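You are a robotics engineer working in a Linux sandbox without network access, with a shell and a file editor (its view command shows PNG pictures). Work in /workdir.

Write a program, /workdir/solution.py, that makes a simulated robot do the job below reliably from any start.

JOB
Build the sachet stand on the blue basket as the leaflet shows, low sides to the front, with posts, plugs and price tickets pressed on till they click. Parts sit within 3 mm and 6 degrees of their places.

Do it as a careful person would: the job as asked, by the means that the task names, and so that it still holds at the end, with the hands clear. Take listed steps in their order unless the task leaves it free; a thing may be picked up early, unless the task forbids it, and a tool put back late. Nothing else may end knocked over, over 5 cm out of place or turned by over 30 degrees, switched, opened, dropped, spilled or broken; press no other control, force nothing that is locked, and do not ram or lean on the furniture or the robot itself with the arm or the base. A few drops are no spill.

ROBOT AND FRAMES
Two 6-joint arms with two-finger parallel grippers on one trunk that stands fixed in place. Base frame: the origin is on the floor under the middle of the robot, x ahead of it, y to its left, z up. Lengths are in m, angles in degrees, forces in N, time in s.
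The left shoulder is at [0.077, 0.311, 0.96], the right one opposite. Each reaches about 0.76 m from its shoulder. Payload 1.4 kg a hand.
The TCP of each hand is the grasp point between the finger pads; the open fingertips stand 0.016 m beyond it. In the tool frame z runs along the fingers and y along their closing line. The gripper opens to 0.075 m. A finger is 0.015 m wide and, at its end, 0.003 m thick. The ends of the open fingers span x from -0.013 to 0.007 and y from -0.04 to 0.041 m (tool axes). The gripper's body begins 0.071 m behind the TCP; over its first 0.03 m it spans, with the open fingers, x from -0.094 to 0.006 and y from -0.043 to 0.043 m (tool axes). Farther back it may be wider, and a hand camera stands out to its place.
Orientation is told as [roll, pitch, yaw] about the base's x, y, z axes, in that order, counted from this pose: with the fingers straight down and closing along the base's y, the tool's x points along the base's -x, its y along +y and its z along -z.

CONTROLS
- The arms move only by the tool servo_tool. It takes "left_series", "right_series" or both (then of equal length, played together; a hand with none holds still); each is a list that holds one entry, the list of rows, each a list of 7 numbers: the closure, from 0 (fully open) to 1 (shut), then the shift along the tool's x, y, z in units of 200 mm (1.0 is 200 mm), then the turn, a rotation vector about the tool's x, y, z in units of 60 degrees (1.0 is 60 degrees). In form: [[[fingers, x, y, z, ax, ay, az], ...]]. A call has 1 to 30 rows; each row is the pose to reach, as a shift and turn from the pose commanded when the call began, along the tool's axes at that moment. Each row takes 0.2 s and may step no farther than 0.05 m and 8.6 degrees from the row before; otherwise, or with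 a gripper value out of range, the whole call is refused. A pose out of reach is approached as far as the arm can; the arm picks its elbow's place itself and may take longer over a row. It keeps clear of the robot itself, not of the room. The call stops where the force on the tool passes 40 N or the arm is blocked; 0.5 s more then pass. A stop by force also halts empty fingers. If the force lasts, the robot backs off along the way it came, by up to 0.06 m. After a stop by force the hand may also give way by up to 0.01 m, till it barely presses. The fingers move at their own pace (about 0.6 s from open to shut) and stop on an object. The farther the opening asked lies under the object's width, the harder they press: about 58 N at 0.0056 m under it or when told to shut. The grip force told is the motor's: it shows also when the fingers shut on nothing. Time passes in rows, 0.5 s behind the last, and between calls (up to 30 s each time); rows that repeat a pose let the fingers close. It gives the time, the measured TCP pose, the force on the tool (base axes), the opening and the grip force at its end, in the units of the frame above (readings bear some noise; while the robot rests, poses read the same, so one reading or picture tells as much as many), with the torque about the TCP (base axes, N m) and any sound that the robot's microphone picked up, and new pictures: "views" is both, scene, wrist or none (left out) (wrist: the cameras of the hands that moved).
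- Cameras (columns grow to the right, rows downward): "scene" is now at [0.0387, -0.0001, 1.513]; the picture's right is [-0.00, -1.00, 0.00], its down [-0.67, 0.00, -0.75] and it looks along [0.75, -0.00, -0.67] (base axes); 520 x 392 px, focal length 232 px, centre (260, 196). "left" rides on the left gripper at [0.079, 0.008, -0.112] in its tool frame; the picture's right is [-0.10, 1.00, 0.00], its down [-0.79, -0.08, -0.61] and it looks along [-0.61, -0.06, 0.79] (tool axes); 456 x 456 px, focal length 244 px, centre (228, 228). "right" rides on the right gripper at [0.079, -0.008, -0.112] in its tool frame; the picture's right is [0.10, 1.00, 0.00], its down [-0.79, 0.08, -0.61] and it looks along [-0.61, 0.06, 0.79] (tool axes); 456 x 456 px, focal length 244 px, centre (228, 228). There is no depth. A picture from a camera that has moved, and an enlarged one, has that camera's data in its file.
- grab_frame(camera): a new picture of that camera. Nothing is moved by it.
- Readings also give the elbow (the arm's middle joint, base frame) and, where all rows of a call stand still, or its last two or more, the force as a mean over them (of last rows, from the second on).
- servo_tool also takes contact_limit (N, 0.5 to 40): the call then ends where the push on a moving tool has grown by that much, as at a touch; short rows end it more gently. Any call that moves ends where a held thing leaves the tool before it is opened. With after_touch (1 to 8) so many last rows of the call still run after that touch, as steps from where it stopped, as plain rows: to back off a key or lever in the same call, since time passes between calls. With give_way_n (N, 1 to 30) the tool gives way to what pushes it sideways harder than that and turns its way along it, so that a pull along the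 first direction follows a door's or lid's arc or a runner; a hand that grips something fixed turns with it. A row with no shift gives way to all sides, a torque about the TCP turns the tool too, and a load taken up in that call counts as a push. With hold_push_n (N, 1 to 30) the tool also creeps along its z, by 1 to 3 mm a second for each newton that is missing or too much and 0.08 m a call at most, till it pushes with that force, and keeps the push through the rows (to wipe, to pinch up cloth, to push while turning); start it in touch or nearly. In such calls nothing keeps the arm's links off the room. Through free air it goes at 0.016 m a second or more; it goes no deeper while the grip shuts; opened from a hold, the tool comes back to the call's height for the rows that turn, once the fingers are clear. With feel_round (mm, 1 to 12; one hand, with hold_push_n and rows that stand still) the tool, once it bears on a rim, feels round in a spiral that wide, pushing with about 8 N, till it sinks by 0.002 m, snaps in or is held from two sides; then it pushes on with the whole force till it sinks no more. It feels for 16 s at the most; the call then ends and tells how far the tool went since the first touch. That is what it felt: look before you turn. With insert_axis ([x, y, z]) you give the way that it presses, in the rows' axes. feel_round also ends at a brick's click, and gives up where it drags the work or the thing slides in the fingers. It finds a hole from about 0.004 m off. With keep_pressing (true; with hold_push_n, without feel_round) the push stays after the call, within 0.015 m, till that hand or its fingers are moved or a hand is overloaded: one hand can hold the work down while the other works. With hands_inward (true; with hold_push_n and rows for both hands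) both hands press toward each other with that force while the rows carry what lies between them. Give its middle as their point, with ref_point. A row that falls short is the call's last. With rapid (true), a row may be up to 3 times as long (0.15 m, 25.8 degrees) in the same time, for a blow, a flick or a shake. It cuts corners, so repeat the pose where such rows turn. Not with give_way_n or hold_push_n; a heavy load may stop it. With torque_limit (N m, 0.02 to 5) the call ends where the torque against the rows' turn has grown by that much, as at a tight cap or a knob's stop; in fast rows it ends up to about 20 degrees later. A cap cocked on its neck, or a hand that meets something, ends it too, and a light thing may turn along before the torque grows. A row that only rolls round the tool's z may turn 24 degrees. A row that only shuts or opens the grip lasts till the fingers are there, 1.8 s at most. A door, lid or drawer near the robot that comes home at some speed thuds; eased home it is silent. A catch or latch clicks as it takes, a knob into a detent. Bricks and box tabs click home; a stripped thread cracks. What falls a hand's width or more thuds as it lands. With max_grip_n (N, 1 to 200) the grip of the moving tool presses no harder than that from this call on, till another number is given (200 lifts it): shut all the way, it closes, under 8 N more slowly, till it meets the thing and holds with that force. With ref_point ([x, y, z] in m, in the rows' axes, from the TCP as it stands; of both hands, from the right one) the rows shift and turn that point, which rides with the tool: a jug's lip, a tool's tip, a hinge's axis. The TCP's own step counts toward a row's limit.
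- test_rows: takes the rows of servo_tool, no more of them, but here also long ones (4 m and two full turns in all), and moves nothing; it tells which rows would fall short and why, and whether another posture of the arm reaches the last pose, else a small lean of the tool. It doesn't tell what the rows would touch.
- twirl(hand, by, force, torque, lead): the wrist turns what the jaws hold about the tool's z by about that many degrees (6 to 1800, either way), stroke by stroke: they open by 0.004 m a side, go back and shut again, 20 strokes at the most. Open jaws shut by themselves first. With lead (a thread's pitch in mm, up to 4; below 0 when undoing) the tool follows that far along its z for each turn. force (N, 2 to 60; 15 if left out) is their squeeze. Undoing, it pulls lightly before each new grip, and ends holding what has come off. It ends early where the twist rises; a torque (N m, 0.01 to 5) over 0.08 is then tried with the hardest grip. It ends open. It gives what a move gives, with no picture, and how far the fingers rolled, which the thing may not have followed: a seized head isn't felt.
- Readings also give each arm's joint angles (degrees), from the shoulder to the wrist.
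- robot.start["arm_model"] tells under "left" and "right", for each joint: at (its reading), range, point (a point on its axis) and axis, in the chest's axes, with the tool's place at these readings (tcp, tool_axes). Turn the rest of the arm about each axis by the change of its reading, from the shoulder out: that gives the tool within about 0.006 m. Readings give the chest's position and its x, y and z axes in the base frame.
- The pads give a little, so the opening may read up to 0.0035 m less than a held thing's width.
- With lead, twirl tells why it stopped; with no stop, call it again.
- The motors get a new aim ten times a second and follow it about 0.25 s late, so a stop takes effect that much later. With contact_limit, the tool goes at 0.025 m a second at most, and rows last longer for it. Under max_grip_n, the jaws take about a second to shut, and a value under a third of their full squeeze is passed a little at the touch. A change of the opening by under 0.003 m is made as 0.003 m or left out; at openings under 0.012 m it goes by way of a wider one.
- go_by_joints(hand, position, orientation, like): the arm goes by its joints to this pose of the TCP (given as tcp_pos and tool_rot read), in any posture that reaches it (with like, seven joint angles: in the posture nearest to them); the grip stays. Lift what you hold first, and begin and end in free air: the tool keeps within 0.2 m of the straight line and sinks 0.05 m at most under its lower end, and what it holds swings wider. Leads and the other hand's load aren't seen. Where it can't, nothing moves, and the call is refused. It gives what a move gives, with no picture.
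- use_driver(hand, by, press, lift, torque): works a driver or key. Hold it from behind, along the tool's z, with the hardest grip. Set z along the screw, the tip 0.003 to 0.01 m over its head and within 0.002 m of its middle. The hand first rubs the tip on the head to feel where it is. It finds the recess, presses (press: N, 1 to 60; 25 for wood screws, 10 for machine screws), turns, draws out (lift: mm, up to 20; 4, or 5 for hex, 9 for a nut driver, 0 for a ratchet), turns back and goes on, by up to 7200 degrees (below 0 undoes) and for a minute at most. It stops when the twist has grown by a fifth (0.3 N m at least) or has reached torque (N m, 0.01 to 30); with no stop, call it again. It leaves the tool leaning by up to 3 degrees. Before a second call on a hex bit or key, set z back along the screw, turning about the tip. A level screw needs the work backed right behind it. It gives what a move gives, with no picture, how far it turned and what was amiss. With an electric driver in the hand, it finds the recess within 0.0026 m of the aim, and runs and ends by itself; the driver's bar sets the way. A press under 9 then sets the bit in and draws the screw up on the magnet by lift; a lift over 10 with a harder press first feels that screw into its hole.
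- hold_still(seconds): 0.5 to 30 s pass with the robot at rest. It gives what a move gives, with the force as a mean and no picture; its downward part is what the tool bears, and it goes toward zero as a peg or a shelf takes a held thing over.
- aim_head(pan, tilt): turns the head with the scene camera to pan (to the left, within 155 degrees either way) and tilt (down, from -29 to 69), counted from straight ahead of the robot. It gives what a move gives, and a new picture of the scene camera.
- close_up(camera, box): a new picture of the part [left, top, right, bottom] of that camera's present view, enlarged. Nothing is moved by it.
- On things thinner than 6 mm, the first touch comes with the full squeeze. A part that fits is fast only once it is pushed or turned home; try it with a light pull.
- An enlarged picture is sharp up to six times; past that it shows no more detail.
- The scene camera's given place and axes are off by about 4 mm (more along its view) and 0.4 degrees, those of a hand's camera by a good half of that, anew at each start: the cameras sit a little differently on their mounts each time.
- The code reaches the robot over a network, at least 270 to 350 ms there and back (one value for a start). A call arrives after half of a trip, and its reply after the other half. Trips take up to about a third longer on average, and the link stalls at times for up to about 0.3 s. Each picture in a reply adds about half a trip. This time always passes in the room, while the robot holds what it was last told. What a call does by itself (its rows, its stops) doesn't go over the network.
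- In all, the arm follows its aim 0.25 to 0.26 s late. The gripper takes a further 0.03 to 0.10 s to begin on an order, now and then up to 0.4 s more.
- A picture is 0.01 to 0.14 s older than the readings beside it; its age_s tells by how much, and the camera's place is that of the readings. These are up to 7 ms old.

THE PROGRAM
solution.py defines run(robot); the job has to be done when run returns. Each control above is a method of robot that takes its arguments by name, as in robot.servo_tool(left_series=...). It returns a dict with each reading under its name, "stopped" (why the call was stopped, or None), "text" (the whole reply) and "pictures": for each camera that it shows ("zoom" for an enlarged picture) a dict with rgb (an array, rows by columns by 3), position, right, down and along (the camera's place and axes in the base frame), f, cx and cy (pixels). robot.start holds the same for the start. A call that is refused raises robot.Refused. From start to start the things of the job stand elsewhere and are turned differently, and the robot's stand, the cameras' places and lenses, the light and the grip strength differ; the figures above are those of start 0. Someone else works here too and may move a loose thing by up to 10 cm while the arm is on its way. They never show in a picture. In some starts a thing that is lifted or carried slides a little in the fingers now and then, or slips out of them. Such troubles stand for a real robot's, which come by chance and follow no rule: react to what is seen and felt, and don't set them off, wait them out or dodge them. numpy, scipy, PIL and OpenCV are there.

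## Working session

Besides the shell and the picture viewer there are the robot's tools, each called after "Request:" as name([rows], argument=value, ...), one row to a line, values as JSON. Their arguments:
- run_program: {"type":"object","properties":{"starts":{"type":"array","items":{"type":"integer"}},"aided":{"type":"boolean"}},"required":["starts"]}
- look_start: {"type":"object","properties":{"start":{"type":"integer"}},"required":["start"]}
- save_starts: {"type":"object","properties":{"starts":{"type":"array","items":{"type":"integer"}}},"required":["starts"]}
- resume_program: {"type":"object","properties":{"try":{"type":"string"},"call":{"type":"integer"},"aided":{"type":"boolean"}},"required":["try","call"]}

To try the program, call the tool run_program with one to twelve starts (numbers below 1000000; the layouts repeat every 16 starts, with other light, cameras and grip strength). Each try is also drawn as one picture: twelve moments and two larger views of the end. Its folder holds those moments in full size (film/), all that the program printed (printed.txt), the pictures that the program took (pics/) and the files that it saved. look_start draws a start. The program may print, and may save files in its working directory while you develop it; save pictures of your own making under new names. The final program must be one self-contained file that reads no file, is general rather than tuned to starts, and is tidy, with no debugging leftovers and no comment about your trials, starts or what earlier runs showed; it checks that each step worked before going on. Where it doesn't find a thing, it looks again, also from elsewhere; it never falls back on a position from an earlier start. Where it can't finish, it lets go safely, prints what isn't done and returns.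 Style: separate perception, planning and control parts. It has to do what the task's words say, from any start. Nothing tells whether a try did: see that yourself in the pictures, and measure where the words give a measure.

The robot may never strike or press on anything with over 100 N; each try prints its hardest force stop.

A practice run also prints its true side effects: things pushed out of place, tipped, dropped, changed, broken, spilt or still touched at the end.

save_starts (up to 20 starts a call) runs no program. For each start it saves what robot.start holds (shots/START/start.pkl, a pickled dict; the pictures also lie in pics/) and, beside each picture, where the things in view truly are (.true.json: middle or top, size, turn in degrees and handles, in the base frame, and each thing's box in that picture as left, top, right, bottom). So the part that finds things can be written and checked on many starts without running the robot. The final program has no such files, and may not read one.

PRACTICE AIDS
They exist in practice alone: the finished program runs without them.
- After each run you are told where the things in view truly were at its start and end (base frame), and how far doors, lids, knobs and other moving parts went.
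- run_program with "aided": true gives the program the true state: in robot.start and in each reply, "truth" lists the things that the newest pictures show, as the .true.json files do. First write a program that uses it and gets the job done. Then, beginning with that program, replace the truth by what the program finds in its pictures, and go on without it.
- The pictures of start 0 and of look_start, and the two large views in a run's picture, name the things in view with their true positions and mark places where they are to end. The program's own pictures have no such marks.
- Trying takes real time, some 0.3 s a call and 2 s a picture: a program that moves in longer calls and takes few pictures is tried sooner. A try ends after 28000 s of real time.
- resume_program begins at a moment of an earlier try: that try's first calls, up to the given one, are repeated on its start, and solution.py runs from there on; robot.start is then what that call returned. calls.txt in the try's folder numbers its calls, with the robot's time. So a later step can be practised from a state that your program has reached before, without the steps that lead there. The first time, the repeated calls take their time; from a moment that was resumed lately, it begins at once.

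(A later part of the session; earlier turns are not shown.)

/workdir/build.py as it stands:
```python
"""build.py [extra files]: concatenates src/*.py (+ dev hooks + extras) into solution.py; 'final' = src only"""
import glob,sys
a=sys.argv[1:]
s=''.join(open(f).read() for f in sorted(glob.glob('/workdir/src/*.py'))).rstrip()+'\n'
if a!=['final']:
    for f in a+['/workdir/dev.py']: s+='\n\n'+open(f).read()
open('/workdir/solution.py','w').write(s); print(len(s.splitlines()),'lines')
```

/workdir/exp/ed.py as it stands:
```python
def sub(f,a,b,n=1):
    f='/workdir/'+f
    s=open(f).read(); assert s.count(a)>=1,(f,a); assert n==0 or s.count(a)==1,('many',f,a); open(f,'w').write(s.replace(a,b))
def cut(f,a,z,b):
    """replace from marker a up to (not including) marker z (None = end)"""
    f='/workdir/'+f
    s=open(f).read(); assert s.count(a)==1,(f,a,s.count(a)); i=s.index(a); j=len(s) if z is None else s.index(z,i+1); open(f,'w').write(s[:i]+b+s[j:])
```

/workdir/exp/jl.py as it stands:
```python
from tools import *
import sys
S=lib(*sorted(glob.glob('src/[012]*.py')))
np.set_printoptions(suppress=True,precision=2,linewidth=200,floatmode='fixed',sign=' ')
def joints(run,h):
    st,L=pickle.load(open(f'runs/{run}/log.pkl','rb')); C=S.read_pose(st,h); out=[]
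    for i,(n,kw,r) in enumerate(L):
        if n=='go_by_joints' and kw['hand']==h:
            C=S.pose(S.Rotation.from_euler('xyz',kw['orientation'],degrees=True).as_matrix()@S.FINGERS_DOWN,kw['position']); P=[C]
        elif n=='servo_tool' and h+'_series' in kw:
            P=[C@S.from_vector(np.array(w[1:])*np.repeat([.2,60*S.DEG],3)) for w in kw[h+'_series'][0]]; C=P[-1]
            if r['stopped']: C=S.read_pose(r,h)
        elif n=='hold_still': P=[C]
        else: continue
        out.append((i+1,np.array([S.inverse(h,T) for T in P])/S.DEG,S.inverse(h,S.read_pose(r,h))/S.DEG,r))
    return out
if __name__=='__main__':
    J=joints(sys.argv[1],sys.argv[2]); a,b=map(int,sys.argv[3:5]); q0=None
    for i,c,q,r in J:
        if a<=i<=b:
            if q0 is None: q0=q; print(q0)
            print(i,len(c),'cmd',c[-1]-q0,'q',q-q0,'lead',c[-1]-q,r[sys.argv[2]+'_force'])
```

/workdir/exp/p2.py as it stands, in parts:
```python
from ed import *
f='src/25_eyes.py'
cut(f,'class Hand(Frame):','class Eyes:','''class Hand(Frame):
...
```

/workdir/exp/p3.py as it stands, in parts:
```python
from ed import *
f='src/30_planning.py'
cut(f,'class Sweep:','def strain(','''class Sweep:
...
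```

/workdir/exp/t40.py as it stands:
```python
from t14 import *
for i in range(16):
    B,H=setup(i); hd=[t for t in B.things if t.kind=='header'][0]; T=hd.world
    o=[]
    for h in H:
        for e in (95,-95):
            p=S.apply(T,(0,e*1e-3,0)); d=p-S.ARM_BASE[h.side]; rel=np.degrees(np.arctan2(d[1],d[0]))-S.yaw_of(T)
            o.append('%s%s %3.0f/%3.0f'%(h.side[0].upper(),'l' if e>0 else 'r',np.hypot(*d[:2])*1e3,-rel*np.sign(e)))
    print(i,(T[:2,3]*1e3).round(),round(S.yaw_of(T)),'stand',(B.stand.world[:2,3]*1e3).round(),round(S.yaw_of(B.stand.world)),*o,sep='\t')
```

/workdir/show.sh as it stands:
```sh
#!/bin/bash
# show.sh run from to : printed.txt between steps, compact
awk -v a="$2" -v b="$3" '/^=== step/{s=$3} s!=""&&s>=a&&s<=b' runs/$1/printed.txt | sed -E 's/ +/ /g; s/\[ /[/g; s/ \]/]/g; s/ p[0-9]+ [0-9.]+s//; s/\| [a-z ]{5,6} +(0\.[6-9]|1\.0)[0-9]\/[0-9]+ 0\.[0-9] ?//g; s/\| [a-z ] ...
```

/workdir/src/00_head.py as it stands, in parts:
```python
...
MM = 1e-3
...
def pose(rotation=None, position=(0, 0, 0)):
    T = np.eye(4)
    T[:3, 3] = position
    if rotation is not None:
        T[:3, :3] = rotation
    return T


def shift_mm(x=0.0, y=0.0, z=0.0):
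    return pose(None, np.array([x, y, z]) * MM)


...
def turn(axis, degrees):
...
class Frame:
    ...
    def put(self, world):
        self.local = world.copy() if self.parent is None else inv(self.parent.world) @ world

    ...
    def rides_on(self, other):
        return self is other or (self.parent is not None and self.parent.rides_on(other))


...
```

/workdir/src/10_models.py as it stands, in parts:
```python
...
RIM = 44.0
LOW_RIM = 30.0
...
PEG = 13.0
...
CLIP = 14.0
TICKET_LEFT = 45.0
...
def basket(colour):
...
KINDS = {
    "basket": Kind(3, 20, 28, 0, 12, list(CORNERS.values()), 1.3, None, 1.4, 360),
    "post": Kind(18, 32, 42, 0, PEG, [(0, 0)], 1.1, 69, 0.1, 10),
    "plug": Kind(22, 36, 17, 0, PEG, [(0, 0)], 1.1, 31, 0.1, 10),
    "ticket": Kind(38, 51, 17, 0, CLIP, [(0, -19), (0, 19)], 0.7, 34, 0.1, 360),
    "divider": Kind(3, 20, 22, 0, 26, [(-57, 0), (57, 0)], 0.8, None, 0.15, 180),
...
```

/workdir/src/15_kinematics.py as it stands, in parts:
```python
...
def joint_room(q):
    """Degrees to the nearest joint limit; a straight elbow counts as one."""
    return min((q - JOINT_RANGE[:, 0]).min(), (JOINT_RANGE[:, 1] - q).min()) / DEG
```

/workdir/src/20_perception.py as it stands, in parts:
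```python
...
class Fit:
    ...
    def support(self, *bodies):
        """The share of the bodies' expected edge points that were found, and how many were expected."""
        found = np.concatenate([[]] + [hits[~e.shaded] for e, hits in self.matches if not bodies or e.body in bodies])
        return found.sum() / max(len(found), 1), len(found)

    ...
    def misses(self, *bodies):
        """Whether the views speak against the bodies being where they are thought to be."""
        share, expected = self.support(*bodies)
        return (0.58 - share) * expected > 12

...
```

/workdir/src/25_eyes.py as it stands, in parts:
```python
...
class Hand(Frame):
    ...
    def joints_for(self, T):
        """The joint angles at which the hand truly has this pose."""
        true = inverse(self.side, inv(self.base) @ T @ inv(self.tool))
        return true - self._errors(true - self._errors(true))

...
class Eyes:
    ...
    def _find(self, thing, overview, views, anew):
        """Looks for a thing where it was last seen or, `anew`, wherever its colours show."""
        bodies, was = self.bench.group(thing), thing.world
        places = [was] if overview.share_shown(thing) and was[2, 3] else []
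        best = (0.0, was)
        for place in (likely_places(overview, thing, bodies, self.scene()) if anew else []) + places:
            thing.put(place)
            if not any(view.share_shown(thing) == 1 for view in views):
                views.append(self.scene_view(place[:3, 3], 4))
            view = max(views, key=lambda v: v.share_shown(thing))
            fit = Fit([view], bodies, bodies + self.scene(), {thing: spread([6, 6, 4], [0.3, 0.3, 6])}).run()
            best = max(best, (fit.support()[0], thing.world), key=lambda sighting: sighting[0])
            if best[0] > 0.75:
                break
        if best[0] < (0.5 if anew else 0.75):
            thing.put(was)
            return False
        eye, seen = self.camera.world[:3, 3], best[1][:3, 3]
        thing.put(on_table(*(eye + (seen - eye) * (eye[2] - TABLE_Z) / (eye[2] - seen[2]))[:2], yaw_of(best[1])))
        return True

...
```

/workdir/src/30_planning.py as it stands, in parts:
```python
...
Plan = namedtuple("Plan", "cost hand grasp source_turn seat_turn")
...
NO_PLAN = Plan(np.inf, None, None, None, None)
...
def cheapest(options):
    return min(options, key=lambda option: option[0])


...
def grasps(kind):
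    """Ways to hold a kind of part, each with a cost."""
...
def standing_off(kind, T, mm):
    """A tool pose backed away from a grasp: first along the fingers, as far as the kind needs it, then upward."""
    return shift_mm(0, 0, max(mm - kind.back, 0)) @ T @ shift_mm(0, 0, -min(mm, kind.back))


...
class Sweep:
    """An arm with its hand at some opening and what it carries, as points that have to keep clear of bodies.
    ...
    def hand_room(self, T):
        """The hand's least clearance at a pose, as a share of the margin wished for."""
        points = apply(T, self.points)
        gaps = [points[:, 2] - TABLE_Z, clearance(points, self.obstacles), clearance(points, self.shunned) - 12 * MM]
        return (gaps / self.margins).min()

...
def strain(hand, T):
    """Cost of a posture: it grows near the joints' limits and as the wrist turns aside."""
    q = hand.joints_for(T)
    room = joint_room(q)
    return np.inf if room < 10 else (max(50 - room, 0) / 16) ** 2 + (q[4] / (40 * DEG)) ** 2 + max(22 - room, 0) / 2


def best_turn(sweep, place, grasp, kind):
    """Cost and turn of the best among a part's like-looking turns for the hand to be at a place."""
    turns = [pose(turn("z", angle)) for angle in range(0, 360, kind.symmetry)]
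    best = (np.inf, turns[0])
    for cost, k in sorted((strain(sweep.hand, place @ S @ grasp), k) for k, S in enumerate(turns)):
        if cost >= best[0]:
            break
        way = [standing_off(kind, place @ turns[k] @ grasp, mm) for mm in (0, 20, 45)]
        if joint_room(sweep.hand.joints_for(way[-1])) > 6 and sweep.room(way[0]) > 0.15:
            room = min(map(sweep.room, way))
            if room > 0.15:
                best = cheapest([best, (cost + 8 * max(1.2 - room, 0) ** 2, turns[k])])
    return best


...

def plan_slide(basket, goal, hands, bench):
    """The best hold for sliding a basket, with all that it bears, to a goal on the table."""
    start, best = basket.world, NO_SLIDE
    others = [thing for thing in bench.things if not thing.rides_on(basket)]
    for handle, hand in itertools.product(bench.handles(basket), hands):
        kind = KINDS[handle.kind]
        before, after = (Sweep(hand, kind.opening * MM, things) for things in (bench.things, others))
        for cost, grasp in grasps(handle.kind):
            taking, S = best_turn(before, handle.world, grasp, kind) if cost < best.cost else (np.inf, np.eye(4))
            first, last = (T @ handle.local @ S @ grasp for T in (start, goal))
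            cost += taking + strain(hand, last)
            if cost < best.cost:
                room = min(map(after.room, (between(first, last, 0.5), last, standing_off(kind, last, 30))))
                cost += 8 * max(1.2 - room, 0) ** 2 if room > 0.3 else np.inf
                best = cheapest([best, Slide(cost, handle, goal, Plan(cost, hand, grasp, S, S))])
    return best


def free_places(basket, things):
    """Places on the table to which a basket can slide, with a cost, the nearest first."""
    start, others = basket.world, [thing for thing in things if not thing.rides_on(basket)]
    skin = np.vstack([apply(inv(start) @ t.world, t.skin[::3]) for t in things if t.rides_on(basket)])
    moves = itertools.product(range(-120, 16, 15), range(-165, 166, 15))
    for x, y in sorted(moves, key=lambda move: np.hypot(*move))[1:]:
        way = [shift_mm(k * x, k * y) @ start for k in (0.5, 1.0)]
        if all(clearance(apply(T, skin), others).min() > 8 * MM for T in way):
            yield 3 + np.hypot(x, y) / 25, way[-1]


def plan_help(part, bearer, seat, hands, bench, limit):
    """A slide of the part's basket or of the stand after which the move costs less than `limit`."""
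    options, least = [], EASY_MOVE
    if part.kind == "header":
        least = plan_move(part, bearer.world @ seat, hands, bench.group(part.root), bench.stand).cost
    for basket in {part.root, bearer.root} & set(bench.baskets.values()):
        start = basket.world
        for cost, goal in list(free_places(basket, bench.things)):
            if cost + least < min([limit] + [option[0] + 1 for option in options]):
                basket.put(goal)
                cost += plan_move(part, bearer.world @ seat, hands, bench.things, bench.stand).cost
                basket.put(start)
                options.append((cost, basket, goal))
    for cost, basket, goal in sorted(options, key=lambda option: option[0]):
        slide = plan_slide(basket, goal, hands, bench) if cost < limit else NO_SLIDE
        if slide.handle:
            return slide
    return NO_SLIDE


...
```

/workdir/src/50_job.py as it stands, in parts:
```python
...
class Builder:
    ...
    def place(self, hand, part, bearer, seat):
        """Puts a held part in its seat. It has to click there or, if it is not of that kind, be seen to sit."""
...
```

```bash
cd /workdir && cat > exp/p5.py <<'E'
from ed import *
f='src/30_planning.py'
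cut(f,'def best_turn(','def plan_slide(','''def best_turn(sweep, place, grasp, kind, limit):
    """Cost and turn of the best among a part's like-looking turns for the hand to be at a place."""
    turns = [pose(turn("z", angle)) for angle in range(0, 360, kind.symmetry) if limit > 0]
    best = (np.inf, np.eye(4))
    for cost, k in sorted((strain(sweep.hand, place @ S @ grasp), k) for k, S in enumerate(turns)):
        if cost >= min(best[0], limit):
            break
        way = [standing_off(kind, place @ turns[k] @ grasp, mm) for mm in (0, 20, kind.overlap + 28)]
        if joint_room(sweep.hand.joints_for(way[-1])) > 6 and sweep.hand_room(way[0]) > 0.15:
            room = min(map(sweep.room, way))
            if room > 0.15:
                best = cheapest([best, (cost + 8 * max(1.2 - room, 0) ** 2, turns[k])])
    return best


def plan_move(part, seat, hands, things, stand, limit=np.inf):
    """The best hand and grasp for taking a part to a seat, if it costs less than `limit`."""
    kind, best = KINDS[part.kind], NO_PLAN
    others = [thing for thing in things if not thing.rides_on(part)]
    for hand in hands:
        at_source = Sweep(hand, kind.opening * MM, others, shunned=None if part.root is stand else stand)
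        at_seat, on_part = (Sweep(hand, kind.opening * MM, bodies) for bodies in (others, [part]))
        for cost, grasp in grasps(part.kind):
            taking, source_turn = best_turn(at_source, part.world, grasp, kind, limit - cost)
            if cost + taking < limit and on_part.hand_room(part.world @ grasp @ shift_mm(0, 0, -4)) > 0.15:
                putting, seat_turn = best_turn(at_seat, seat, grasp, kind, limit - cost - taking)
                if cost + taking + putting < limit:
                    limit = cost + taking + putting
                    best = Plan(limit, hand, grasp, source_turn, seat_turn)
    return best


''')
sub(f,"best_turn(before, handle.world, grasp, kind) if cost < best.cost else (np.inf, np.eye(4))","best_turn(before, handle.world, grasp, kind, best.cost - cost)")
sub(f,'''            if cost + least < min([limit] + [option[0] + 1 for option in options]):
                basket.put(goal)
                cost += plan_move(part, bearer.world @ seat, hands, bench.things, bench.stand).cost
''','''            to_spend = min([limit] + [option[0] + 0.5 for option in options]) - cost
            if to_spend > least:
                basket.put(goal)
                cost += plan_move(part, bearer.world @ seat, hands, bench.things, bench.stand, to_spend).cost
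''')
sub(f,"range(-120, 16, 15), range(-165, 166, 15)","range(-120, 16, 15), range(-160, 161, 20)")
f='src/25_eyes.py'
sub(f,'''            thing.put(was)
            return False
''','''            thing.put(was)
            hidden = bool(places) and not anew and fit.support()[1] < 60 and not fit.misses()
            return hidden
''')
E
./py exp/p5.py; (time timeout 560 ./py exp/t17.py 5 6 7 ) > /tmp/a.txt 2>&1 & (timeout 560 ./py exp/t17.py 11 13 15) > /tmp/b.txt 2>&1; wait; cat /tmp/a.txt /tmp/b.txt | sed 's/basket //; s/yellow //' | grep -v green; grep -A14 "no hand can" runs/014_start12/printed.txt | grep -i "header\|0.00/0" | head -8 | cut -c1-120
```

```text
5 red l44/2 1s route 4 0.3s
5 header NONE slide blue [ 15. -60.] left y95 68 3.9 l70/6 hd-45 y102 45s route 4 0.4s
6 red l48/2 2s route 4 0.4s
6 header NONE slide blue [ 0. 60.] right y-95 68 4.1 r70/9(37:0.9,35:2.3) hd35 y-102 59s route 4 0.8s
7 red l52/3 1s route 4 0.3s
7 header NONE slide blue [-15.  80.] right y95 68 4.8 r68/7 hd44 y-102 74s route 4 1.0s

real	3m14.059s
user	3m7.410s
sys	0m0.767s
11 red l56/4 2s route 4 0.5s
11 header NONE slide blue [ 0. 60.] left y95 68 4.2 r68/6 hd44 y-102 81s route 4 0.6s
13 red l52/2 1s route 4 0.2s
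13 header NONE slide blue [-15.  60.] right y-95 68 4.2 r68/8 hd35 y-102 35s route 4 0.6s
15 red l56/3 1s route 4 0.3s
15 header NONE slide blue [-15.  80.] right y95 68 4.8 r68/5 hd44 y-102 92s route 4 0.4s
no hand can take the yellow header; looking again
   fit206 c749 p258 0.1s 0.00/0 | header 0.00/0 0.0
   fit211 c751 p260 0.2s 0.10/262 | header 0.10/262 20.5
   fit212 c751 p260 0.2s 0.06/244 | header 0.06/244 2.8
   fit213 c751 p260 0.2s 0.11/265 | header 0.11/265 20.3
   fit214 c751 p260 0.2s 0.07/248 | header 0.07/248 4.8
   fit215 c751 p260 0.1s 0.00/0 | header 0.00/0 0.0
   fit217 c754 p263 0.1s 0.00/0 | header 0.00/0 0.0
```

```bash
cd /workdir
cat > exp/opt.py <<'E'
def leaflet_steps():
    yield "ticket", "blue", "blue", (-60, TICKET_LEFT, LOW_RIM - CLIP)
    yield "header", "yellow", "blue", (60, 0, RIM - PEG)
    yield "plug", "white", "blue", (-60, 95, RIM - PEG)
E
./py build.py exp/opt.py
```

```text
1810 lines
```

Request:
run_program(starts=[10,12,9,0])

```text
start 10: the program ran to its end; ended at 1398 s after 593 calls; force stops 0; side effects: none; picture: runs/015_start10/film.png
truly, at the start (base frame, m): blue basket middle [0.62, -0.071, 0.762], turned -89.0 degrees; basket divider middle [0.467, -0.243, 0.774], turned -92.0 degrees; red basket middle [0.682, 0.211, 0.762], turned -106.0 degrees; basket divider middle [0.465, -0.283, 0.774], turned -92.0 degrees; green basket middle [0.646, -0.35, 0.762], turned -93.0 degrees; basket divider middle [0.464, -0.323, 0.774], turned -92.0 degrees; header sign middle [0.789, -0.093, 0.781], turned -61.0 degrees; blue price ticket middle [0.46, -0.087, 0.769], turned -93.0 degrees; blue post middle [0.491, 0.224, 0.788], turned -99.0 degrees; blue post middle [0.484, 0.185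, 0.788], turned -99.0 degrees; blue post middle [0.478, 0.145, 0.788], turned -99.0 degrees; blue post middle [0.472, 0.106, 0.788], turned -99.0 degrees; red price ticket middle [0.467, 0.029, 0.769], turned -93.0 degrees; red post middle [0.534, 0.217, 0.788], turned -99.0 degrees; red post middle [0.528, 0.178, 0.788], turned -99.0 degrees; red post middle [0.522, 0.138, 0.788], turned -99.0 degrees
truly, at the end (base frame, m): blue basket middle [0.598, -0.101, 0.762], turned -86.0 degrees; red basket middle [0.682, 0.211, 0.762], turned -106.0 degrees; green basket middle [0.646, -0.35, 0.762], turned -93.0 degrees; header sign middle [0.658, -0.097, 0.804], turned -86.0 degrees; blue price ticket middle [0.536, -0.06, 0.773], turned -86.0 degrees; blue post middle [0.491, 0.224, 0.788], turned -99.0 degrees; blue post middle [0.484, 0.185, 0.788], turned -99.0 degrees; blue post middle [0.478, 0.145, 0.788], turned -99.0 degrees; blue post middle [0.472, 0.106, 0.788], turned -99.0 degrees; red price ticket middle [0.467, 0.029, 0.769], turned -93.0 degrees; red post middle [0.534, 0.217, 0.788], turned -99.0 degrees; red post middle [0.528, 0.178, 0.788], turned -99.0 degrees; red post middle [0.522, 0.138, 0.788], turned -99.0 degrees; red post middle [0.515, 0.099, 0.788], turned -99.0 degrees; green price ticket middle [0.463, -0.029, 0.769], turned -93.0 degrees; corner plug middle [0.533, -0.01, 0.787], turned -43.0 degrees

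start 12: the program ran to its end; ended at 311 s after 112 calls; force stops 0; side effects: none; picture: runs/015_start12/film.png
truly, at the start (base frame, m): blue basket middle [0.601, -0.056, 0.762], turned -93.0 degrees; basket divider middle [0.527, -0.209, 0.774], turned -93.0 degrees; red basket middle [0.72, 0.207, 0.762], turned -81.0 degrees; green basket middle [0.677, -0.363, 0.762], turned -93.0 degrees; basket divider middle [0.523, -0.289, 0.774], turned -93.0 degrees; header sign middle [0.782, -0.077, 0.781], turned -82.0 degrees; blue price ticket middle [0.449, -0.092, 0.769], turned -92.0 degrees; blue post middle [0.451, 0.221, 0.788], turned -77.0 degrees; blue post middle [0.46, 0.182, 0.788], turned -77.0 degrees; blue post middle [0.47, 0.143, 0.788], turned -77.0 degrees; blue post middle [0.479, 0.104, 0.788], turned -77.0 degrees; red price ticket middle [0.453, 0.023, 0.769], turned -92.0 degrees; red post middle [0.494, 0.231, 0.788], turned -77.0 degrees; red post middle [0.503, 0.192, 0.788], turned -77.0 degrees; red post middle [0.512, 0.153, 0.788], turned -77.0 degrees; red post middle [0.522, 0.114, 0.788], turned -77.0 degrees
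truly, at the end (base frame, m): blue basket middle [0.613, -0.051, 0.762], turned -92.0 degrees; basket divider middle [0.527, -0.209, 0.774], turned -93.0 degrees; red basket middle [0.72, 0.207, 0.762], turned -81.0 degrees; basket divider middle [0.525, -0.249, 0.774], turned -93.0 degrees; green basket middle [0.677, -0.363, 0.762], turned -93.0 degrees; basket divider middle [0.523, -0.289, 0.774], turned -93.0 degrees; header sign middle [0.782, -0.077, 0.781], turned -82.0 degrees; blue price ticket middle [0.555, -0.004, 0.773], turned -92.0 degrees; blue post middle [0.451, 0.221, 0.788], turned -77.0 degrees; blue post middle [0.46, 0.182, 0.788], turned -77.0 degrees; blue post middle [0.47, 0.143, 0.788], turned -77.0 degrees; blue post middle [0.479, 0.104, 0.788], turned -77.0 degrees; red price ticket middle [0.453, 0.023, 0.769], turned -92.0 degrees; red post middle [0.494, 0.231, 0.788], turned -77.0 degrees; red post middle [0.503, 0.192, 0.788], turned -77.0 degrees; red post middle [0.512, 0.153, 0.788], turned -77.0 degrees

start 9: the program ran to its end; ended at 1169 s after 538 calls; force stops 1, the hardest at 163 N; side effects: none; picture: runs/015_start9/film.png
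truly, at the start (base frame, m): blue basket middle [0.622, -0.078, 0.762], turned -94.0 degrees; basket divider middle [0.509, -0.233, 0.774], turned -94.0 degrees; red basket middle [0.666, 0.203, 0.762], turned -90.0 degrees; green basket middle [0.695, -0.35, 0.762], turned -108.0 degrees; basket divider middle [0.503, -0.312, 0.774], turned -94.0 degrees; header sign middle [0.763, -0.076, 0.781], turned -82.0 degrees; blue price ticket middle [0.499, -0.082, 0.769], turned -74.0 degrees; blue post middle [0.473, 0.24, 0.788], turned -85.0 degrees; blue post middle [0.477, 0.2, 0.788], turned -85.0 degrees; blue post middle [0.48, 0.16, 0.788], turned -85.0 degrees; blue post middle [0.484, 0.121, 0.788], turned -85.0 degrees; red price ticket middle [0.467, 0.029, 0.769], turned -74.0 degrees; red post middle [0.517, 0.244, 0.788], turned -85.0 degrees; red post middle [0.52, 0.204, 0.788], turned -85.0 degrees; red post middle [0.524, 0.164, 0.788], turned -85.0 degrees; red post middle [0.528, 0.125, 0.788], turned -85.0 degrees
truly, at the end (base frame, m): blue basket middle [0.625, -0.075, 0.762], turned -96.0 degrees; basket divider middle [0.509, -0.233, 0.774], turned -94.0 degrees; red basket middle [0.666, 0.203, 0.762], turned -90.0 degrees; basket divider middle [0.506, -0.273, 0.774], turned -94.0 degrees; green basket middle [0.695, -0.35, 0.762], turned -108.0 degrees; header sign middle [0.685, -0.081, 0.804], turned -96.0 degrees; blue price ticket middle [0.57, -0.024, 0.773], turned -96.0 degrees; blue post middle [0.473, 0.24, 0.788], turned -85.0 degrees; blue post middle [0.477, 0.2, 0.788], turned -85.0 degrees; blue post middle [0.48, 0.16, 0.788], turned -85.0 degrees; blue post middle [0.484, 0.121, 0.788], turned -85.0 degrees; red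 price ticket middle [0.467, 0.029, 0.769], turned -74.0 degrees; red post middle [0.517, 0.244, 0.788], turned -85.0 degrees; red post middle [0.52, 0.204, 0.788], turned -85.0 degrees; red post middle [0.524, 0.164, 0.788], turned -85.0 degrees; red post middle [0.528, 0.125, 0.788], turned -85.0 degrees

start 0: the program ran to its end; ended at 249 s after 86 calls; force stops 0; side effects: none; picture: runs/015_start0/film.png
truly, at the start (base frame, m): blue basket middle [0.635, -0.045, 0.762], turned -97.0 degrees; red basket middle [0.733, 0.218, 0.762], turned -117.0 degrees; basket divider middle [0.526, -0.256, 0.774], turned -94.0 degrees; green basket middle [0.692, -0.35, 0.762], turned -92.0 degrees; basket divider middle [0.523, -0.296, 0.774], turned -94.0 degrees; header sign middle [0.769, -0.043, 0.781], turned -90.0 degrees; blue price ticket middle [0.491, -0.106, 0.769], turned -96.0 degrees; blue post middle [0.488, 0.304, 0.788], turned -87.0 degrees; blue post middle [0.49, 0.264, 0.788], turned -87.0 degrees; blue post middle [0.492, 0.224, 0.788], turned -87.0 degrees; blue post middle [0.494, 0.184, 0.788], turned -87.0 degrees; red price ticket middle [0.503, 0.01, 0.769], turned -96.0 degrees; red post middle [0.532, 0.306, 0.788], turned -87.0 degrees; red post middle [0.534, 0.266, 0.788], turned -87.0 degrees; red post middle [0.536, 0.226, 0.788], turned -87.0 degrees; red post middle [0.538, 0.186, 0.788], turned -87.0 degrees
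truly, at the end (base frame, m): blue basket middle [0.634, -0.044, 0.762], turned -97.0 degrees; basket divider middle [0.529, -0.216, 0.774], turned -94.0 degrees; red basket middle [0.733, 0.218, 0.762], turned -117.0 degrees; basket divider middle [0.526, -0.256, 0.774], turned -94.0 degrees; green basket middle [0.692, -0.35, 0.762], turned -92.0 degrees; basket divider middle [0.523, -0.296, 0.774], turned -94.0 degrees; header sign middle [0.811, -0.056, 0.758], turned -88.0 degrees; blue price ticket middle [0.58, 0.007, 0.773], turned -97.0 degrees; blue post middle [0.488, 0.304, 0.788], turned -87.0 degrees; blue post middle [0.49, 0.264, 0.788], turned -87.0 degrees; blue post middle [0.492, 0.224, 0.788], turned -87.0 degrees; blue post middle [0.494, 0.184, 0.788], turned -87.0 degrees; red price ticket middle [0.503, 0.01, 0.769], turned -96.0 degrees; red post middle [0.532, 0.306, 0.788], turned -87.0 degrees; red post middle [0.534, 0.266, 0.788], turned -87.0 degrees; red post middle [0.536, 0.226, 0.788], turned -87.0 degrees
```

```bash
cd /workdir && for s in 9 0 12 10; do echo "## $s"; grep -E "again|!!|Trouble:|Error|^calls|^=== step|hold" runs/015_start$s/printed.txt | cut -c1-230; done
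```

```text
## 9
=== step 0 blue ticket call 19 time 89.3 cpu 50
   hold right blue ticket tilt 28 hd 0 [-4.  0. 36.] q [27. 41. 96. 14.  2.  8.]
   !! call 52  ['heard: snap']
=== step 1 yellow header call 56 time 168.6 cpu 57
   hold right yellow header tilt 68 hd 10 [-15. -98.  60.] q [  8.  72.  56. -18. -12.  -5.]
=== step 2 white plug call 90 time 246.2 cpu 71
   hold right white plug tilt 32 hd 0 [-5.  0. 33.] q [-15.  29. 120.  -4.  -3.  -1.]
   !! call 157 stopped in row 5 (right hand): the arm was blocked (hand on something outside); the commanded pose is now the measured one []
the white plug did not click; looking again
=== step 2 white plug call 168 time 409.3 cpu 85
   hold right white plug tilt 36 hd 0 [-6.  0. 33.] q [33. 56. 66. 20.  0.  3.]
   !! call 231 stopped in row 5 (right hand): the arm was blocked (hand on something outside); the commanded pose is now the measured one []
the white plug did not click; looking again
=== step 2 white plug call 241 time 561.5 cpu 99
   hold right white plug tilt 36 hd 0 [-6.  0. 33.] q [33. 56. 66. 20.  0.  3.]
   !! call 302 stopped in row 5 (right hand): the arm was blocked (hand on something outside); the commanded pose is now the measured one []
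the white plug did not click; looking again
=== step 2 white plug call 312 time 709.8 cpu 112
   hold right white plug tilt 36 hd 0 [-6.  0. 33.] q [33. 56. 67. 19.  0.  3.]
   !! call 378 stopped in row 5 (right hand): the arm was blocked (hand on something outside); the commanded pose is now the measured one []
the white plug did not click; looking again
=== step 2 white plug call 388 time 863.0 cpu 124
   hold right white plug tilt 36 hd 0 [-6.  0. 33.] q [33. 56. 65. 20.  0.  3.]
   !! call 463 stopped in row 5 (right hand): the arm was blocked (hand on something outside); the commanded pose is now the measured one []
the white plug did not click; looking again
=== step 2 white plug call 473 time 1034.1 cpu 136
   hold right white plug tilt 36 hd 0 [-6.  0. 33.] q [33. 56. 65. 20.  0.  3.]
   !! call 536 stopped in row 4 (right hand): the force on the tool passed its limit at 163 N (the readings are from after the stop); the commanded pose is now the measured one []
<run_path>.Trouble: the white plug did not click
calls 538 pics 143 real 1220 s cpu 144                                                                                                                                                                                                
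## 0
=== step 0 blue ticket call 20 time 92.7 cpu 49
   hold left blue ticket tilt 36 hd 0 [-5.  0. 35.] q [-48.  64.  55.  31. -23. -38.]
   !! call 56  ['heard: snap']
=== step 1 yellow header call 60 time 187.0 cpu 57
   hold left yellow header tilt 70 hd -25 [-12. 101.  59.] q [-18.  79.  42. -14.   6.  -1.]
   !! call 75 stopped in row 9 (left hand): the held thing left the tool; the commanded pose is now the measured one ['stopped in row 9 (left hand): the held thing left the tool; the commanded pose is now the measured one']
stopped in row 9 (left hand): the held thing left the tool; the commanded pose is now the measured one; looking again
    raise RuntimeError(f"the {part.name} slipped out of the hand")
RuntimeError: the yellow header slipped out of the hand
calls 86 pics 30 real 278 s cpu 70                                                                                                                                                                                                    
## 12
=== step 0 blue ticket call 19 time 92.6 cpu 51
   hold left blue ticket tilt 32 hd 0 [-5.  0. 36.] q [-50.  59.  63.  35. -23. -41.]
   !! call 55  ['heard: snap']
=== step 1 yellow header call 59 time 190.3 cpu 60
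   hold right blue corner tilt 20 hd 0 [-3.  0.  9.] q [ 16.  55.  70.  41.  -7. -15.]
no hand can take the yellow header; looking again
=== step 1 yellow header call 88 time 270.9 cpu 74
no hand can take the yellow header; looking again
=== step 1 yellow header call 94 time 279.9 cpu 79
no hand can take the yellow header; looking again
=== step 1 yellow header call 100 time 288.9 cpu 84
no hand can take the yellow header; looking again
=== step 1 yellow header call 106 time 298.0 cpu 89
no hand can take the yellow header; looking again
=== step 1 yellow header call 112 time 307.1 cpu 94
<run_path>.Trouble: no hand can take the yellow header
calls 112 pics 53 real 359 s cpu 94                                                                                                                                                                                                   
## 10
=== step 0 blue ticket call 19 time 89.6 cpu 49
   hold right blue ticket tilt 28 hd 0 [-4.  0. 36.] q [ 31.  36. 104.  14.  13.  33.]
   !! call 52  ['heard: snap']
=== step 1 yellow header call 56 time 167.8 cpu 56
   hold right blue corner tilt 20 hd 0 [-3.  0.  9.] q [ 13.  53.  71.  35. -11. -23.]
   hold left yellow header tilt 72 hd -55 [ -5. 102.  57.] q [-24.  87.  31.  -8.   1.   3.]
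   !! call 104 stopped in row 30 (left hand): the arm was blocked; the commanded pose is now the measured one []
stopped in row 30 (left hand): the arm was blocked; the commanded pose is now the measured one; looking again
=== step 1 yellow header call 115 time 370.2 cpu 85
=== step 2 white plug call 142 time 436.0 cpu 89
   hold right white plug tilt 24 hd 0 [-4.  0. 34.] q [-17.  29. 116.   7.  -2.   3.]
the white plug did not click; looking again
=== step 2 white plug call 218 time 600.7 cpu 104
   hold right white plug tilt 24 hd 0 [-4.  0. 34.] q [31. 56. 62. 35. -4.  1.]
the white plug did not click; looking again
=== step 2 white plug call 293 time 762.5 cpu 118
   hold right white plug tilt 24 hd 0 [-4.  0. 34.] q [32. 56. 62. 35.  1. 10.]
the white plug did not click; looking again
=== step 2 white plug call 364 time 912.2 cpu 130
   hold right white plug tilt 24 hd 0 [-4.  0. 34.] q [31. 56. 62. 35. -4.  1.]
the white plug did not click; looking again
=== step 2 white plug call 441 time 1073.8 cpu 144
   hold right white plug tilt 24 hd 0 [-4.  0. 34.] q [31. 56. 62. 35. -3.  1.]
the white plug did not click; looking again
=== step 2 white plug call 521 time 1241.8 cpu 158
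   hold right white plug tilt 24 hd 0 [-4.  0. 34.] q [32. 55. 63. 35.  1. 10.]
<run_path>.Trouble: the white plug did not click
calls 593 pics 155 real 1409 s cpu 169                                                                                                                                                                                                
```

```bash
cd /workdir && ./show.sh 015_start9 2 2 | tail -42 | grep -v "^ fit" | head -34 | cut -c1-150; ./py exp/jl.py 015_start9 right 520 538 | cut -c1-175
```

```text
 bear 13 c512 [-0.6 0.5 -0.9] [-0.2 -0.1 0.2] F [-4.8 -3.4 13.4]
 bear 15 c513 [-0.6 0.9 -0.8] [-0.2 -0.1 0.1] F [0.2 0.0 17.4]
 bear 17 c514 [-0.5 1.3 -1] [-0.1 -0.1 0.2] F [-1.9 -0.8 17.8]
 bear 19 c515 [-1.7 0.6 -3] [0 0.1 0.2] F [-0.6 -0.6 19.4]
 bear 21 c516 [-1.9 1 -3.3] [0.1 0 0.3] F [-1.2 -1.3 21.2]
 bear 23 c517 [-1.7 1.2 -3.4] [0 0 0.3] F [0.4 0.8 23.2]
 bear 0 c518 [0 0.8 0.6] [-0.3 0 0.2] F [-0.7 -0.5 2.1]
 fingers c520 [-0.5 0.5 1.1] [-0.3 0 0.2] F [-2.4 -3.0 -0.8]
 shift c521 [0 0 0] [0 0 0] F [-0.4 0.4 -3.0]
 seen c524 [0 0.4 0.1] [0.3 0.3 0] F 
 settle 5 [-0.7 -0.4 -2.1] [0.1 0.5 0]
 settle c529 [0 0.4 0.1] [0.3 0.3 0] F [5.2 2.9 0.1]
 fingers c530 [0 0.4 0.1] [0.3 0.3 0] F [3.5 1.9 -1.0]
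 bear 4 c532 [0 0.4 0.1] [0.3 0.3 0] F [6.2 4.0 5.2]
 bear 7 c533 [0 0.4 0.1] [0.3 0.3 0] F [1.2 1.1 9.8]
 bear 10 c534 [0 0.4 0.1] [0.3 0.3 0] F [-0.5 -0.9 10.3]
 bear 13 c535 [0 0.4 0.1] [0.3 0.3 0] F [-1.2 0.0 13.7]
 !! call 536 stopped in row 4 (right hand): the force on the tool passed its limit at 163 N (the readings are from after the stop); the commanded pose
 shift c538 [0 0.4 0.1] [0.3 0.3 0] F [0.4 -0.2 -1.9]
Traceback (most recent call last):
 File "solution.py" line 1741 in run
 try: _job(_Rec(robot))
 ~~~~^^^^^^^^^^^^^
 File "solution.py" line 1689 in run
 builder.build()
 ~~~~~~~~~~~~~^^
 File "solution.py" line 1486 in build
 self.insist(self.mount part self.bench.baskets[bearer] shift_mm(*at))
 ~~~~~~~~~~~^^^^^^^^^^^^^^^^^^^^^^^^^^^^^^^^^^^^^^^^^^^^^^^^^^^^^^^^^^^^^
 File "solution.py" line 1497 in insist
 return action(*arguments)
 File "solution.py" line 1779 in _mount
 return _mount0(s part bearer seat *a **k)
 File "solution.py" line 1530 in mount
[ 32.88  57.18  63.69  21.40   0.75   3.30]
520 2 cmd [-0.01 -0.08 -0.06 -0.16 -0.04 -0.04] q [ 0.00  0.00  0.00  0.00  0.00  0.00] lead [-0.01 -0.08 -0.06 -0.16 -0.04 -0.04] [-2.4, -3.0, -0.8]
521 12 cmd [-0.06 -3.64 -3.62  6.01 -0.05 -0.06] q [-0.14 -2.27 -2.72  5.08 -0.09 -0.10] lead [ 0.08 -1.37 -0.90  0.92  0.04  0.04] [-0.4, 0.4, -3.0]
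525 10 cmd [ 0.26 -0.44 -2.91  3.45  0.03  0.05] q [ 0.06 -1.77 -2.73  3.49 -0.01  0.00] lead [ 0.20  1.33 -0.18 -0.04  0.04  0.04] [1.3, -0.3, 1.6]
526 5 cmd [ 0.06  0.14 -1.86  3.49 -0.25  0.16] q [ 0.02 -0.97 -2.20  3.57 -0.07 -0.05] lead [ 0.04  1.10  0.34 -0.08 -0.18  0.21] [1.1, 0.7, 1.4]
527 5 cmd [ 0.09  0.21 -3.30  4.31 -0.24  0.17] q [-0.03 -0.68 -2.30  3.68 -0.06  0.00] lead [ 0.13  0.88 -1.00  0.63 -0.17  0.17] [-4.2, -2.4, 0.8]
528 7 cmd [ 0.24 -1.55 -4.01  4.90 -0.07  0.18] q [ 0.08 -0.89 -3.90  4.89  0.04  0.07] lead [ 0.16 -0.67 -0.11  0.01 -0.11  0.12] [-0.7, -1.0, -1.2]
529 6 cmd [ 0.27 -1.84 -2.39  3.62 -0.04  0.21] q [ 0.08 -0.77 -3.02  4.39 -0.05  0.01] lead [ 0.19 -1.07  0.62 -0.76  0.01  0.19] [5.2, 2.9, 0.1]
530 2 cmd [ 0.27 -1.84 -2.39  3.62 -0.04  0.21] q [ 0.08 -0.95 -2.10  3.64 -0.05  0.01] lead [ 0.20 -0.89 -0.29 -0.02  0.01  0.20] [3.5, 1.9, -1.0]
531 9 cmd [ 0.27  0.22 -1.48  2.20 -0.06  0.01] q [ 0.08 -0.65 -1.77  3.12 -0.05  0.02] lead [ 0.19  0.87  0.30 -0.92 -0.01 -0.00] [-3.7, -3.9, 1.4]
532 6 cmd [ 0.08  1.85 -0.31  5.19 -0.18  0.03] q [ 0.07 -0.55 -1.53  3.17 -0.08  0.03] lead [ 0.00  2.40  1.22  2.02 -0.10 -0.00] [6.2, 4.0, 5.2]
533 6 cmd [ 0.12  3.14  0.47  7.08 -0.27  0.03] q [ 0.07 -0.38 -1.53  3.10 -0.09  0.03] lead [ 0.05  3.51  2.00  3.98 -0.18  0.01] [1.2, 1.1, 9.8]
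534 6 cmd [ 0.16  4.43  1.25  8.96 -0.36  0.04] q [ 0.09 -0.33 -1.27  3.49 -0.17 -0.01] lead [ 0.07  4.76  2.52  5.47 -0.19  0.05] [-0.5, -0.9, 10.3]
535 6 cmd [ 0.20  5.72  2.03 10.84 -0.46  0.05] q [ 0.14 -0.26 -0.94  3.80 -0.09  0.06] lead [ 0.06  5.98  2.97  7.04 -0.37 -0.01] [-1.2, 0.0, 13.7]
536 5 cmd [ 0.23  6.58  2.55 12.10 -0.52  0.05] q [ 0.13  3.29  1.12  5.81 -0.05 -0.02] lead [ 0.10  3.30  1.43  6.29 -0.47  0.07] [4.5, 2.6, -0.5]
537 1 cmd [ 0.04  3.29  1.12  5.81 -0.05 -0.02] q [ 0.03  3.29  0.99  5.94 -0.05 -0.02] lead [ 0.02 -0.00  0.13 -0.12 -0.00 -0.00] [4.1, 2.5, 0.5]
538 11 cmd [ 0.07 -0.77 -1.03 10.76 -0.05 -0.04] q [-0.04  0.48 -0.02  9.76 -0.17 -0.08] lead [ 0.11 -1.24 -1.01  1.00  0.12  0.04] [0.4, -0.2, -1.9]
```

```bash
cd /workdir && ./show.sh 015_start0 1 1 | head -12; ./show.sh 015_start9 1 1 | head -32; ./show.sh 015_start10 1 1 | sed -n 8,22p
```

```text
=== step 1 yellow header call 60 time 187.0 cpu 57
 hold left yellow header tilt 70 hd -25 [-12 101 59] q [-18 79 42 -14 6 -1]
 fit025 c63 0.95/204 | left [0.7 -0.6 0.2][0 0.2 -0.2] 
 settle 3 [0.5 -0.8 1.1] [0.2 -0.2 -0.1]
 fit026 c68 0.91/220 | left [-0.3 1.1 -0.4][-0.1 0.1 0] 
 settle 2 [0.2 1.2 -1.7] [-0.3 0.1 0.3]
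 width 0.0145
 fit027 c72 0.94/197 | left [3 -1.1 -0.4][0 0.3 -0.1] | blue b 1.00/52 1.3 | red ba 1.00/62 1.3 | header 1.00/32 1.7 | grip [-2.1 -0.3 -0.1][0 -0.4 -0.2] 0.78/51
 !! call 75 stopped in row 9 (left hand): the held thing left the tool; the commanded pose is now the measured one ['stopped in row 9 (left hand): the held thing left the tool; the commanded pose is now the measured one'
stopped in row 9 (left hand): the held thing left the tool; the commanded pose is now the measured one; looking again
 fit028 c82 0.99/146 | blue b 0.99/146 1.1
 fit029 c83 1.00/121 | red ba 1.00/121 1.5
=== step 1 yellow header call 56 time 168.6 cpu 57
 hold right yellow header tilt 68 hd 10 [-15 -98 60] q [8 72 56 -18 -12 -5]
 fit024 c59 0.94/144 | right [0.6 3 2.4][-0.3 0.3 0.5] 
 settle 1 [0.4 -0.3 0.2] [-0.3 0 0.3]
 fit025 c62 0.88/174 | right [-0.3 -0.8 0][0.1 0.1 0.1] 
 settle 7 [0.9 0.4 1.3] [0 -0.3 0.1]
 width 0.0143
 fit026 c71 0.88/147 | right [0.4 0 -0.2][0.1 0 0] | grip [-0.3 0.4 -0.3][-0.7 0.4 -0.5] 0.89/66
 fit027 c76 0.94/559 | right [-0.2 0.5 0.3][0 0 0.1] | blue b 1.00/108 1.3 | green 0.93/28 1.3 | header 0.98/127 1.2 | grip [-1.1 0.2 1.7][0.9 0.1 0.5] 0.87/195
 fit028 c78 0.93/200 | right [-1 0 -0.3][0 -0.3 -0.1] | grip [1.5 0 -1.5][-0.5 -1.7 -0.7] 0.88/98
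 seen c78 [-1 -0.7 42.5] [-2.2 0.1 0.4] F 
 fit029 c81 0.92/691 | right [-0.4 0.1 -0.5][-0.1 0 0.1] | grip [-1.2 0.1 1.3][0.7 1.4 0.7] 0.84/188
 seen c81 [0 0.1 24.5] [1.4 -0.2 -0.7] F 
 settle 1 [-0.4 -0.1 -0.2] [0.2 0.6 0.2]
 settle c82 [-0.5 -0.2 16.2] [0.6 0 -0.3] F [1.2 -0.3 1.7]
 shift c83 [-0.1 -0.1 10] [0 0 -0.2] F [-0.4 0.3 2.1]
 shift c84 [0.1 0 6.4] [0.1 0 -0.2] F [-0.1 -0.1 1.9]
 shift c85 [0.3 -0.3 1.2] [0.1 0 -0.3] F [-0.6 -0.1 2.0]
 fingers c87 [0 -0.3 1.6] [0 -0.1 -0.2] F [0.9 0.4 -0.4]
 shift c88 [0 0 0] [0 0 0] F [0.1 -0.3 -2.7]
 fit030 c90 0.95/715 | right [0.5 0.1 0.4][0.1 0.1 -0.1] 
 seen c90 [-0.6 0.5 0.6] [1 -0.1 0.2] F 
 fit025 c76 0.95/1276 | right [-0.8 0.9 0][-0.1 -0.1 0] | blue b 0.98/226 5.4 | ticket 0.90/288 2.1 
 hold left yellow header tilt 72 hd -55 [-5 102 57] q [-24 87 31 -8 1 3]
 fit026 c83 0.93/152 | left [10.2 -0.1 -1.6][-0.1 0.8 0.2] 
 settle 1 [-0.2 -0.6 -0.3] [-0.3 0.1 0]
 fit027 c86 0.93/245 | left [-0.3 -0.7 -0.8][0 -0.2 0.1] | header 0.91/192 1.2
 settle 9 [-0.8 -0.4 -1.7] [0.2 -0.4 -0.2]
 width 0.0147
 fit028 c97 0.68/225 | left [1.9 -3.2 -1.1][0.7 0.3 0.2] | blue b 0.06/52 0.3 | header 0.83/96 2.2 | grip [-2.4 -0.6 -0.2][-3 0.3 -1.5] 0.91/77
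 fit029 c97 0.94/219 | left [0.9 -2.4 2.2][2.6 0.1 0.8] | blue b 0.98/48 2.3 | header 0.93/97 2.7 | grip [-3.4 -1.2 1.4][-3.3 -0.1 -0.7] 0.92/74
 fit030 c97 0.94/219 | left [0.9 -2.4 2.2][2.6 0.1 0.8] | blue b 0.98/48 2.3 | header 0.93/97 2.7 | grip [-3.4 -1.2 1.4][-3.3 -0.1 -0.7] 0.92/74
 fit031 c102 0.66/553 | left [-0.1 5.4 -2.2][-0.9 -0.1 -0.2] | blue b 0.76/133 2.0 | red ba 0.50/8 0.2 | header 0.47/161 3.3 | grip [1.4 0.1 -3][-2.8 -0.3 -2.3] 0.66/192
 fit032 c102 0.73/545 | left [-0.6 9.3 -1.8][-0.3 -0.3 0.2] | blue b 0.95/117 2.0 | red ba 0.29/14 0.2 | header 0.49/160 6.3 | grip [1.9 -1.1 -3.2][-3.2 -2.2 0.6] 0.76/195
 fit033 c102 0.74/552 | left [-0.7 9.8 -2.1][-1.1 -0.3 0.1] | blue b 0.94/121 2.0 | red ba 0.24/17 0.2 | header 0.52/161 8.4 | grip [1.8 -0.9 -2.7][-2.2 -2 0.8] 0.77/194
 !! call 104 stopped in row 30 (left hand): the arm was blocked; the commanded pose is now the measured one []
stopped in row 30 (left hand): the arm was blocked; the commanded pose is now the measured one; looking again
```

```bash
cd /workdir && cat > exp/t43.py <<'E'
from jl import *
for run,h,a,b in (('014_start1','left',727,735),('015_start9','right',526,531),('015_start10','left',87,104)):
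    print(run)
    for i,c,q,r in joints(run,h):
        if a<=i<=b:
            j=np.array(r[h+'_joint angles'])[[0,1,3,4,5,6]]-[0,0,0,0,90,0]
            print(i,len(c),'j',j[1:4],'ik-j',(q-j)[1:4],'cmd-j',(c[-1]-j)[1:4],'z',r[h+'_tcp_pos'][2],'range',c[:,2].min().round(1),c[:,2].max().round(1))
E
./py exp/t43.py
```

```text
014_start1
727 11 j [83.20 30.60 -5.80] ik-j [-0.18  0.34 -0.18] cmd-j [ 1.23 -1.06  0.59] z 0.8362 range 29.5 32.4
728 5 j [84.00 29.90 -7.00] ik-j [-0.07  0.15 -0.08] cmd-j [ 0.85 -0.16  0.33] z 0.8358 range 29.7 29.8
729 8 j [83.90 30.90 -6.40] ik-j [-0.17  0.32 -0.17] cmd-j [-1.21  0.52  0.15] z 0.8272 range 29.9 31.4
730 5 j [83.90 27.20 -4.10] ik-j [-0.24  0.55 -0.28] cmd-j [-1.25  2.80 -1.19] z 0.8477 range 30.0 30.8
731 10 j [83.40 31.90 -7.00] ik-j [-0.27  0.51 -0.32] cmd-j [-1.28  0.64 -0.69] z 0.8279 range 29.1 32.5
732 9 j [83.80 28.60 -5.00] ik-j [-0.22  0.51 -0.33] cmd-j [-0.04  1.46 -0.57] z 0.8413 range 30.1 32.4
733 8 j [83.80 31.80 -6.70] ik-j [-0.07 -0.01  0.01] cmd-j [-1.17  0.63 -0.33] z 0.8231 range 30.1 32.4
734 9 j [84.00 29.00 -4.90] ik-j [-0.32  0.63 -0.31] cmd-j [ 0.06  0.43 -0.28] z 0.8355 range 29.4 32.2
735 2 j [84.00 29.50 -5.70] ik-j [-0.33  0.58 -0.34] cmd-j [ 0.06 -0.07  0.52] z 0.835 range 29.4 29.4
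015_start9
526 5 j [ 56.40  61.30  25.10] ik-j [-0.19  0.18 -0.13] cmd-j [ 0.92  0.53 -0.21] z 0.8281 range 61.3 61.8
527 5 j [ 56.60  61.30  25.10] ik-j [-0.10  0.08 -0.02] cmd-j [ 0.79 -0.92  0.61] z 0.8256 range 60.4 61.2
528 7 j [ 56.40  59.70  26.30] ik-j [-0.11  0.08 -0.01] cmd-j [-0.77 -0.02 -0.00] z 0.8353 range 59.7 60.4
529 6 j [ 56.50  60.50  25.80] ik-j [-0.09  0.17 -0.01] cmd-j [-1.16  0.79 -0.77] z 0.8296 range 60.1 61.3
530 2 j [ 56.30  61.50  25.00] ik-j [-0.07  0.09  0.05] cmd-j [-0.96 -0.21  0.03] z 0.8271 range 61.3 61.3
531 9 j [ 56.60  61.90  24.50] ik-j [-0.07  0.02  0.02] cmd-j [ 0.80  0.31 -0.90] z 0.8231 range 61.4 62.2
015_start10
87 30 j [91.70 18.80 -1.90] ik-j [-0.67  1.33 -0.76] cmd-j [ 1.51 -1.60  0.90] z 0.8048 range 17.2 31.6
88 10 j [ 94.70  13.70   0.30] ik-j [-1.71  3.60 -1.88] cmd-j [ 0.36  0.30  0.60] z 0.7987 range 14.0 16.7
89 13 j [93.10 16.90 -1.80] ik-j [-1.44  2.99 -1.56] cmd-j [ 3.05 -2.90  3.38] z 0.8013 range 14.0 16.3
90 26 j [ 96.10  10.90   0.90] ik-j [-4.37  8.80 -4.43] cmd-j [ 0.31  3.10  0.36] z 0.8026 range 14.0 19.0
91 26 j [ 96.70   9.70   1.70] ik-j [-4.81  9.76 -4.93] cmd-j [-0.29  4.30 -0.43] z 0.8014 range 14.0 18.8
92 24 j [ 96.10  11.10   1.20] ik-j [-3.99  8.05 -4.14] cmd-j [ 0.31  2.90  0.07] z 0.8 range 14.0 18.6
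93 23 j [ 96.60  10.00   1.70] ik-j [-4.18  8.44 -4.34] cmd-j [-0.19  4.00 -0.43] z 0.8008 range 14.0 18.2
94 20 j [ 97.20   8.60   2.10] ik-j [-5.72 11.79 -6.06] cmd-j [-0.79  5.40 -0.83] z 0.8017 range 14.0 17.5
95 28 j [ 96.60  10.00   1.70] ik-j [-4.62  9.27 -4.61] cmd-j [-0.19  4.00 -0.43] z 0.8006 range 14.0 19.5
96 2 j [ 96.60  10.10   1.70] ik-j [-4.60  9.40 -4.85] cmd-j [-0.19  3.90 -0.43] z 0.7994 range 14.0 14.0
98 19 j [ 95.00   8.30   3.40] ik-j [-5.78 11.73 -5.86] cmd-j [-6.66 13.71 -7.93] z 0.8279 range 14.5 22.0
99 9 j [ 95.60   8.30   4.70] ik-j [-6.31 12.80 -6.52] cmd-j [ -8.96  15.81 -10.12] z 0.8159 range 20.9 24.1
100 14 j [ 93.90   8.20   8.80] ik-j [-6.17 12.54 -6.39] cmd-j [-12.10  17.41 -10.54] z 0.8229 range 22.1 25.6
103 21 j [ 89.30  10.20  11.30] ik-j [-4.39  9.05 -4.68] cmd-j [-4.54  6.42 -3.73] z 0.8552 range 16.6 25.0
104 30 j [ 89.80   8.40  28.20] ik-j [-5.84 12.01 -6.17] cmd-j [-31.76  59.84 -42.32] z 0.8176 range 18.8 68.2
```

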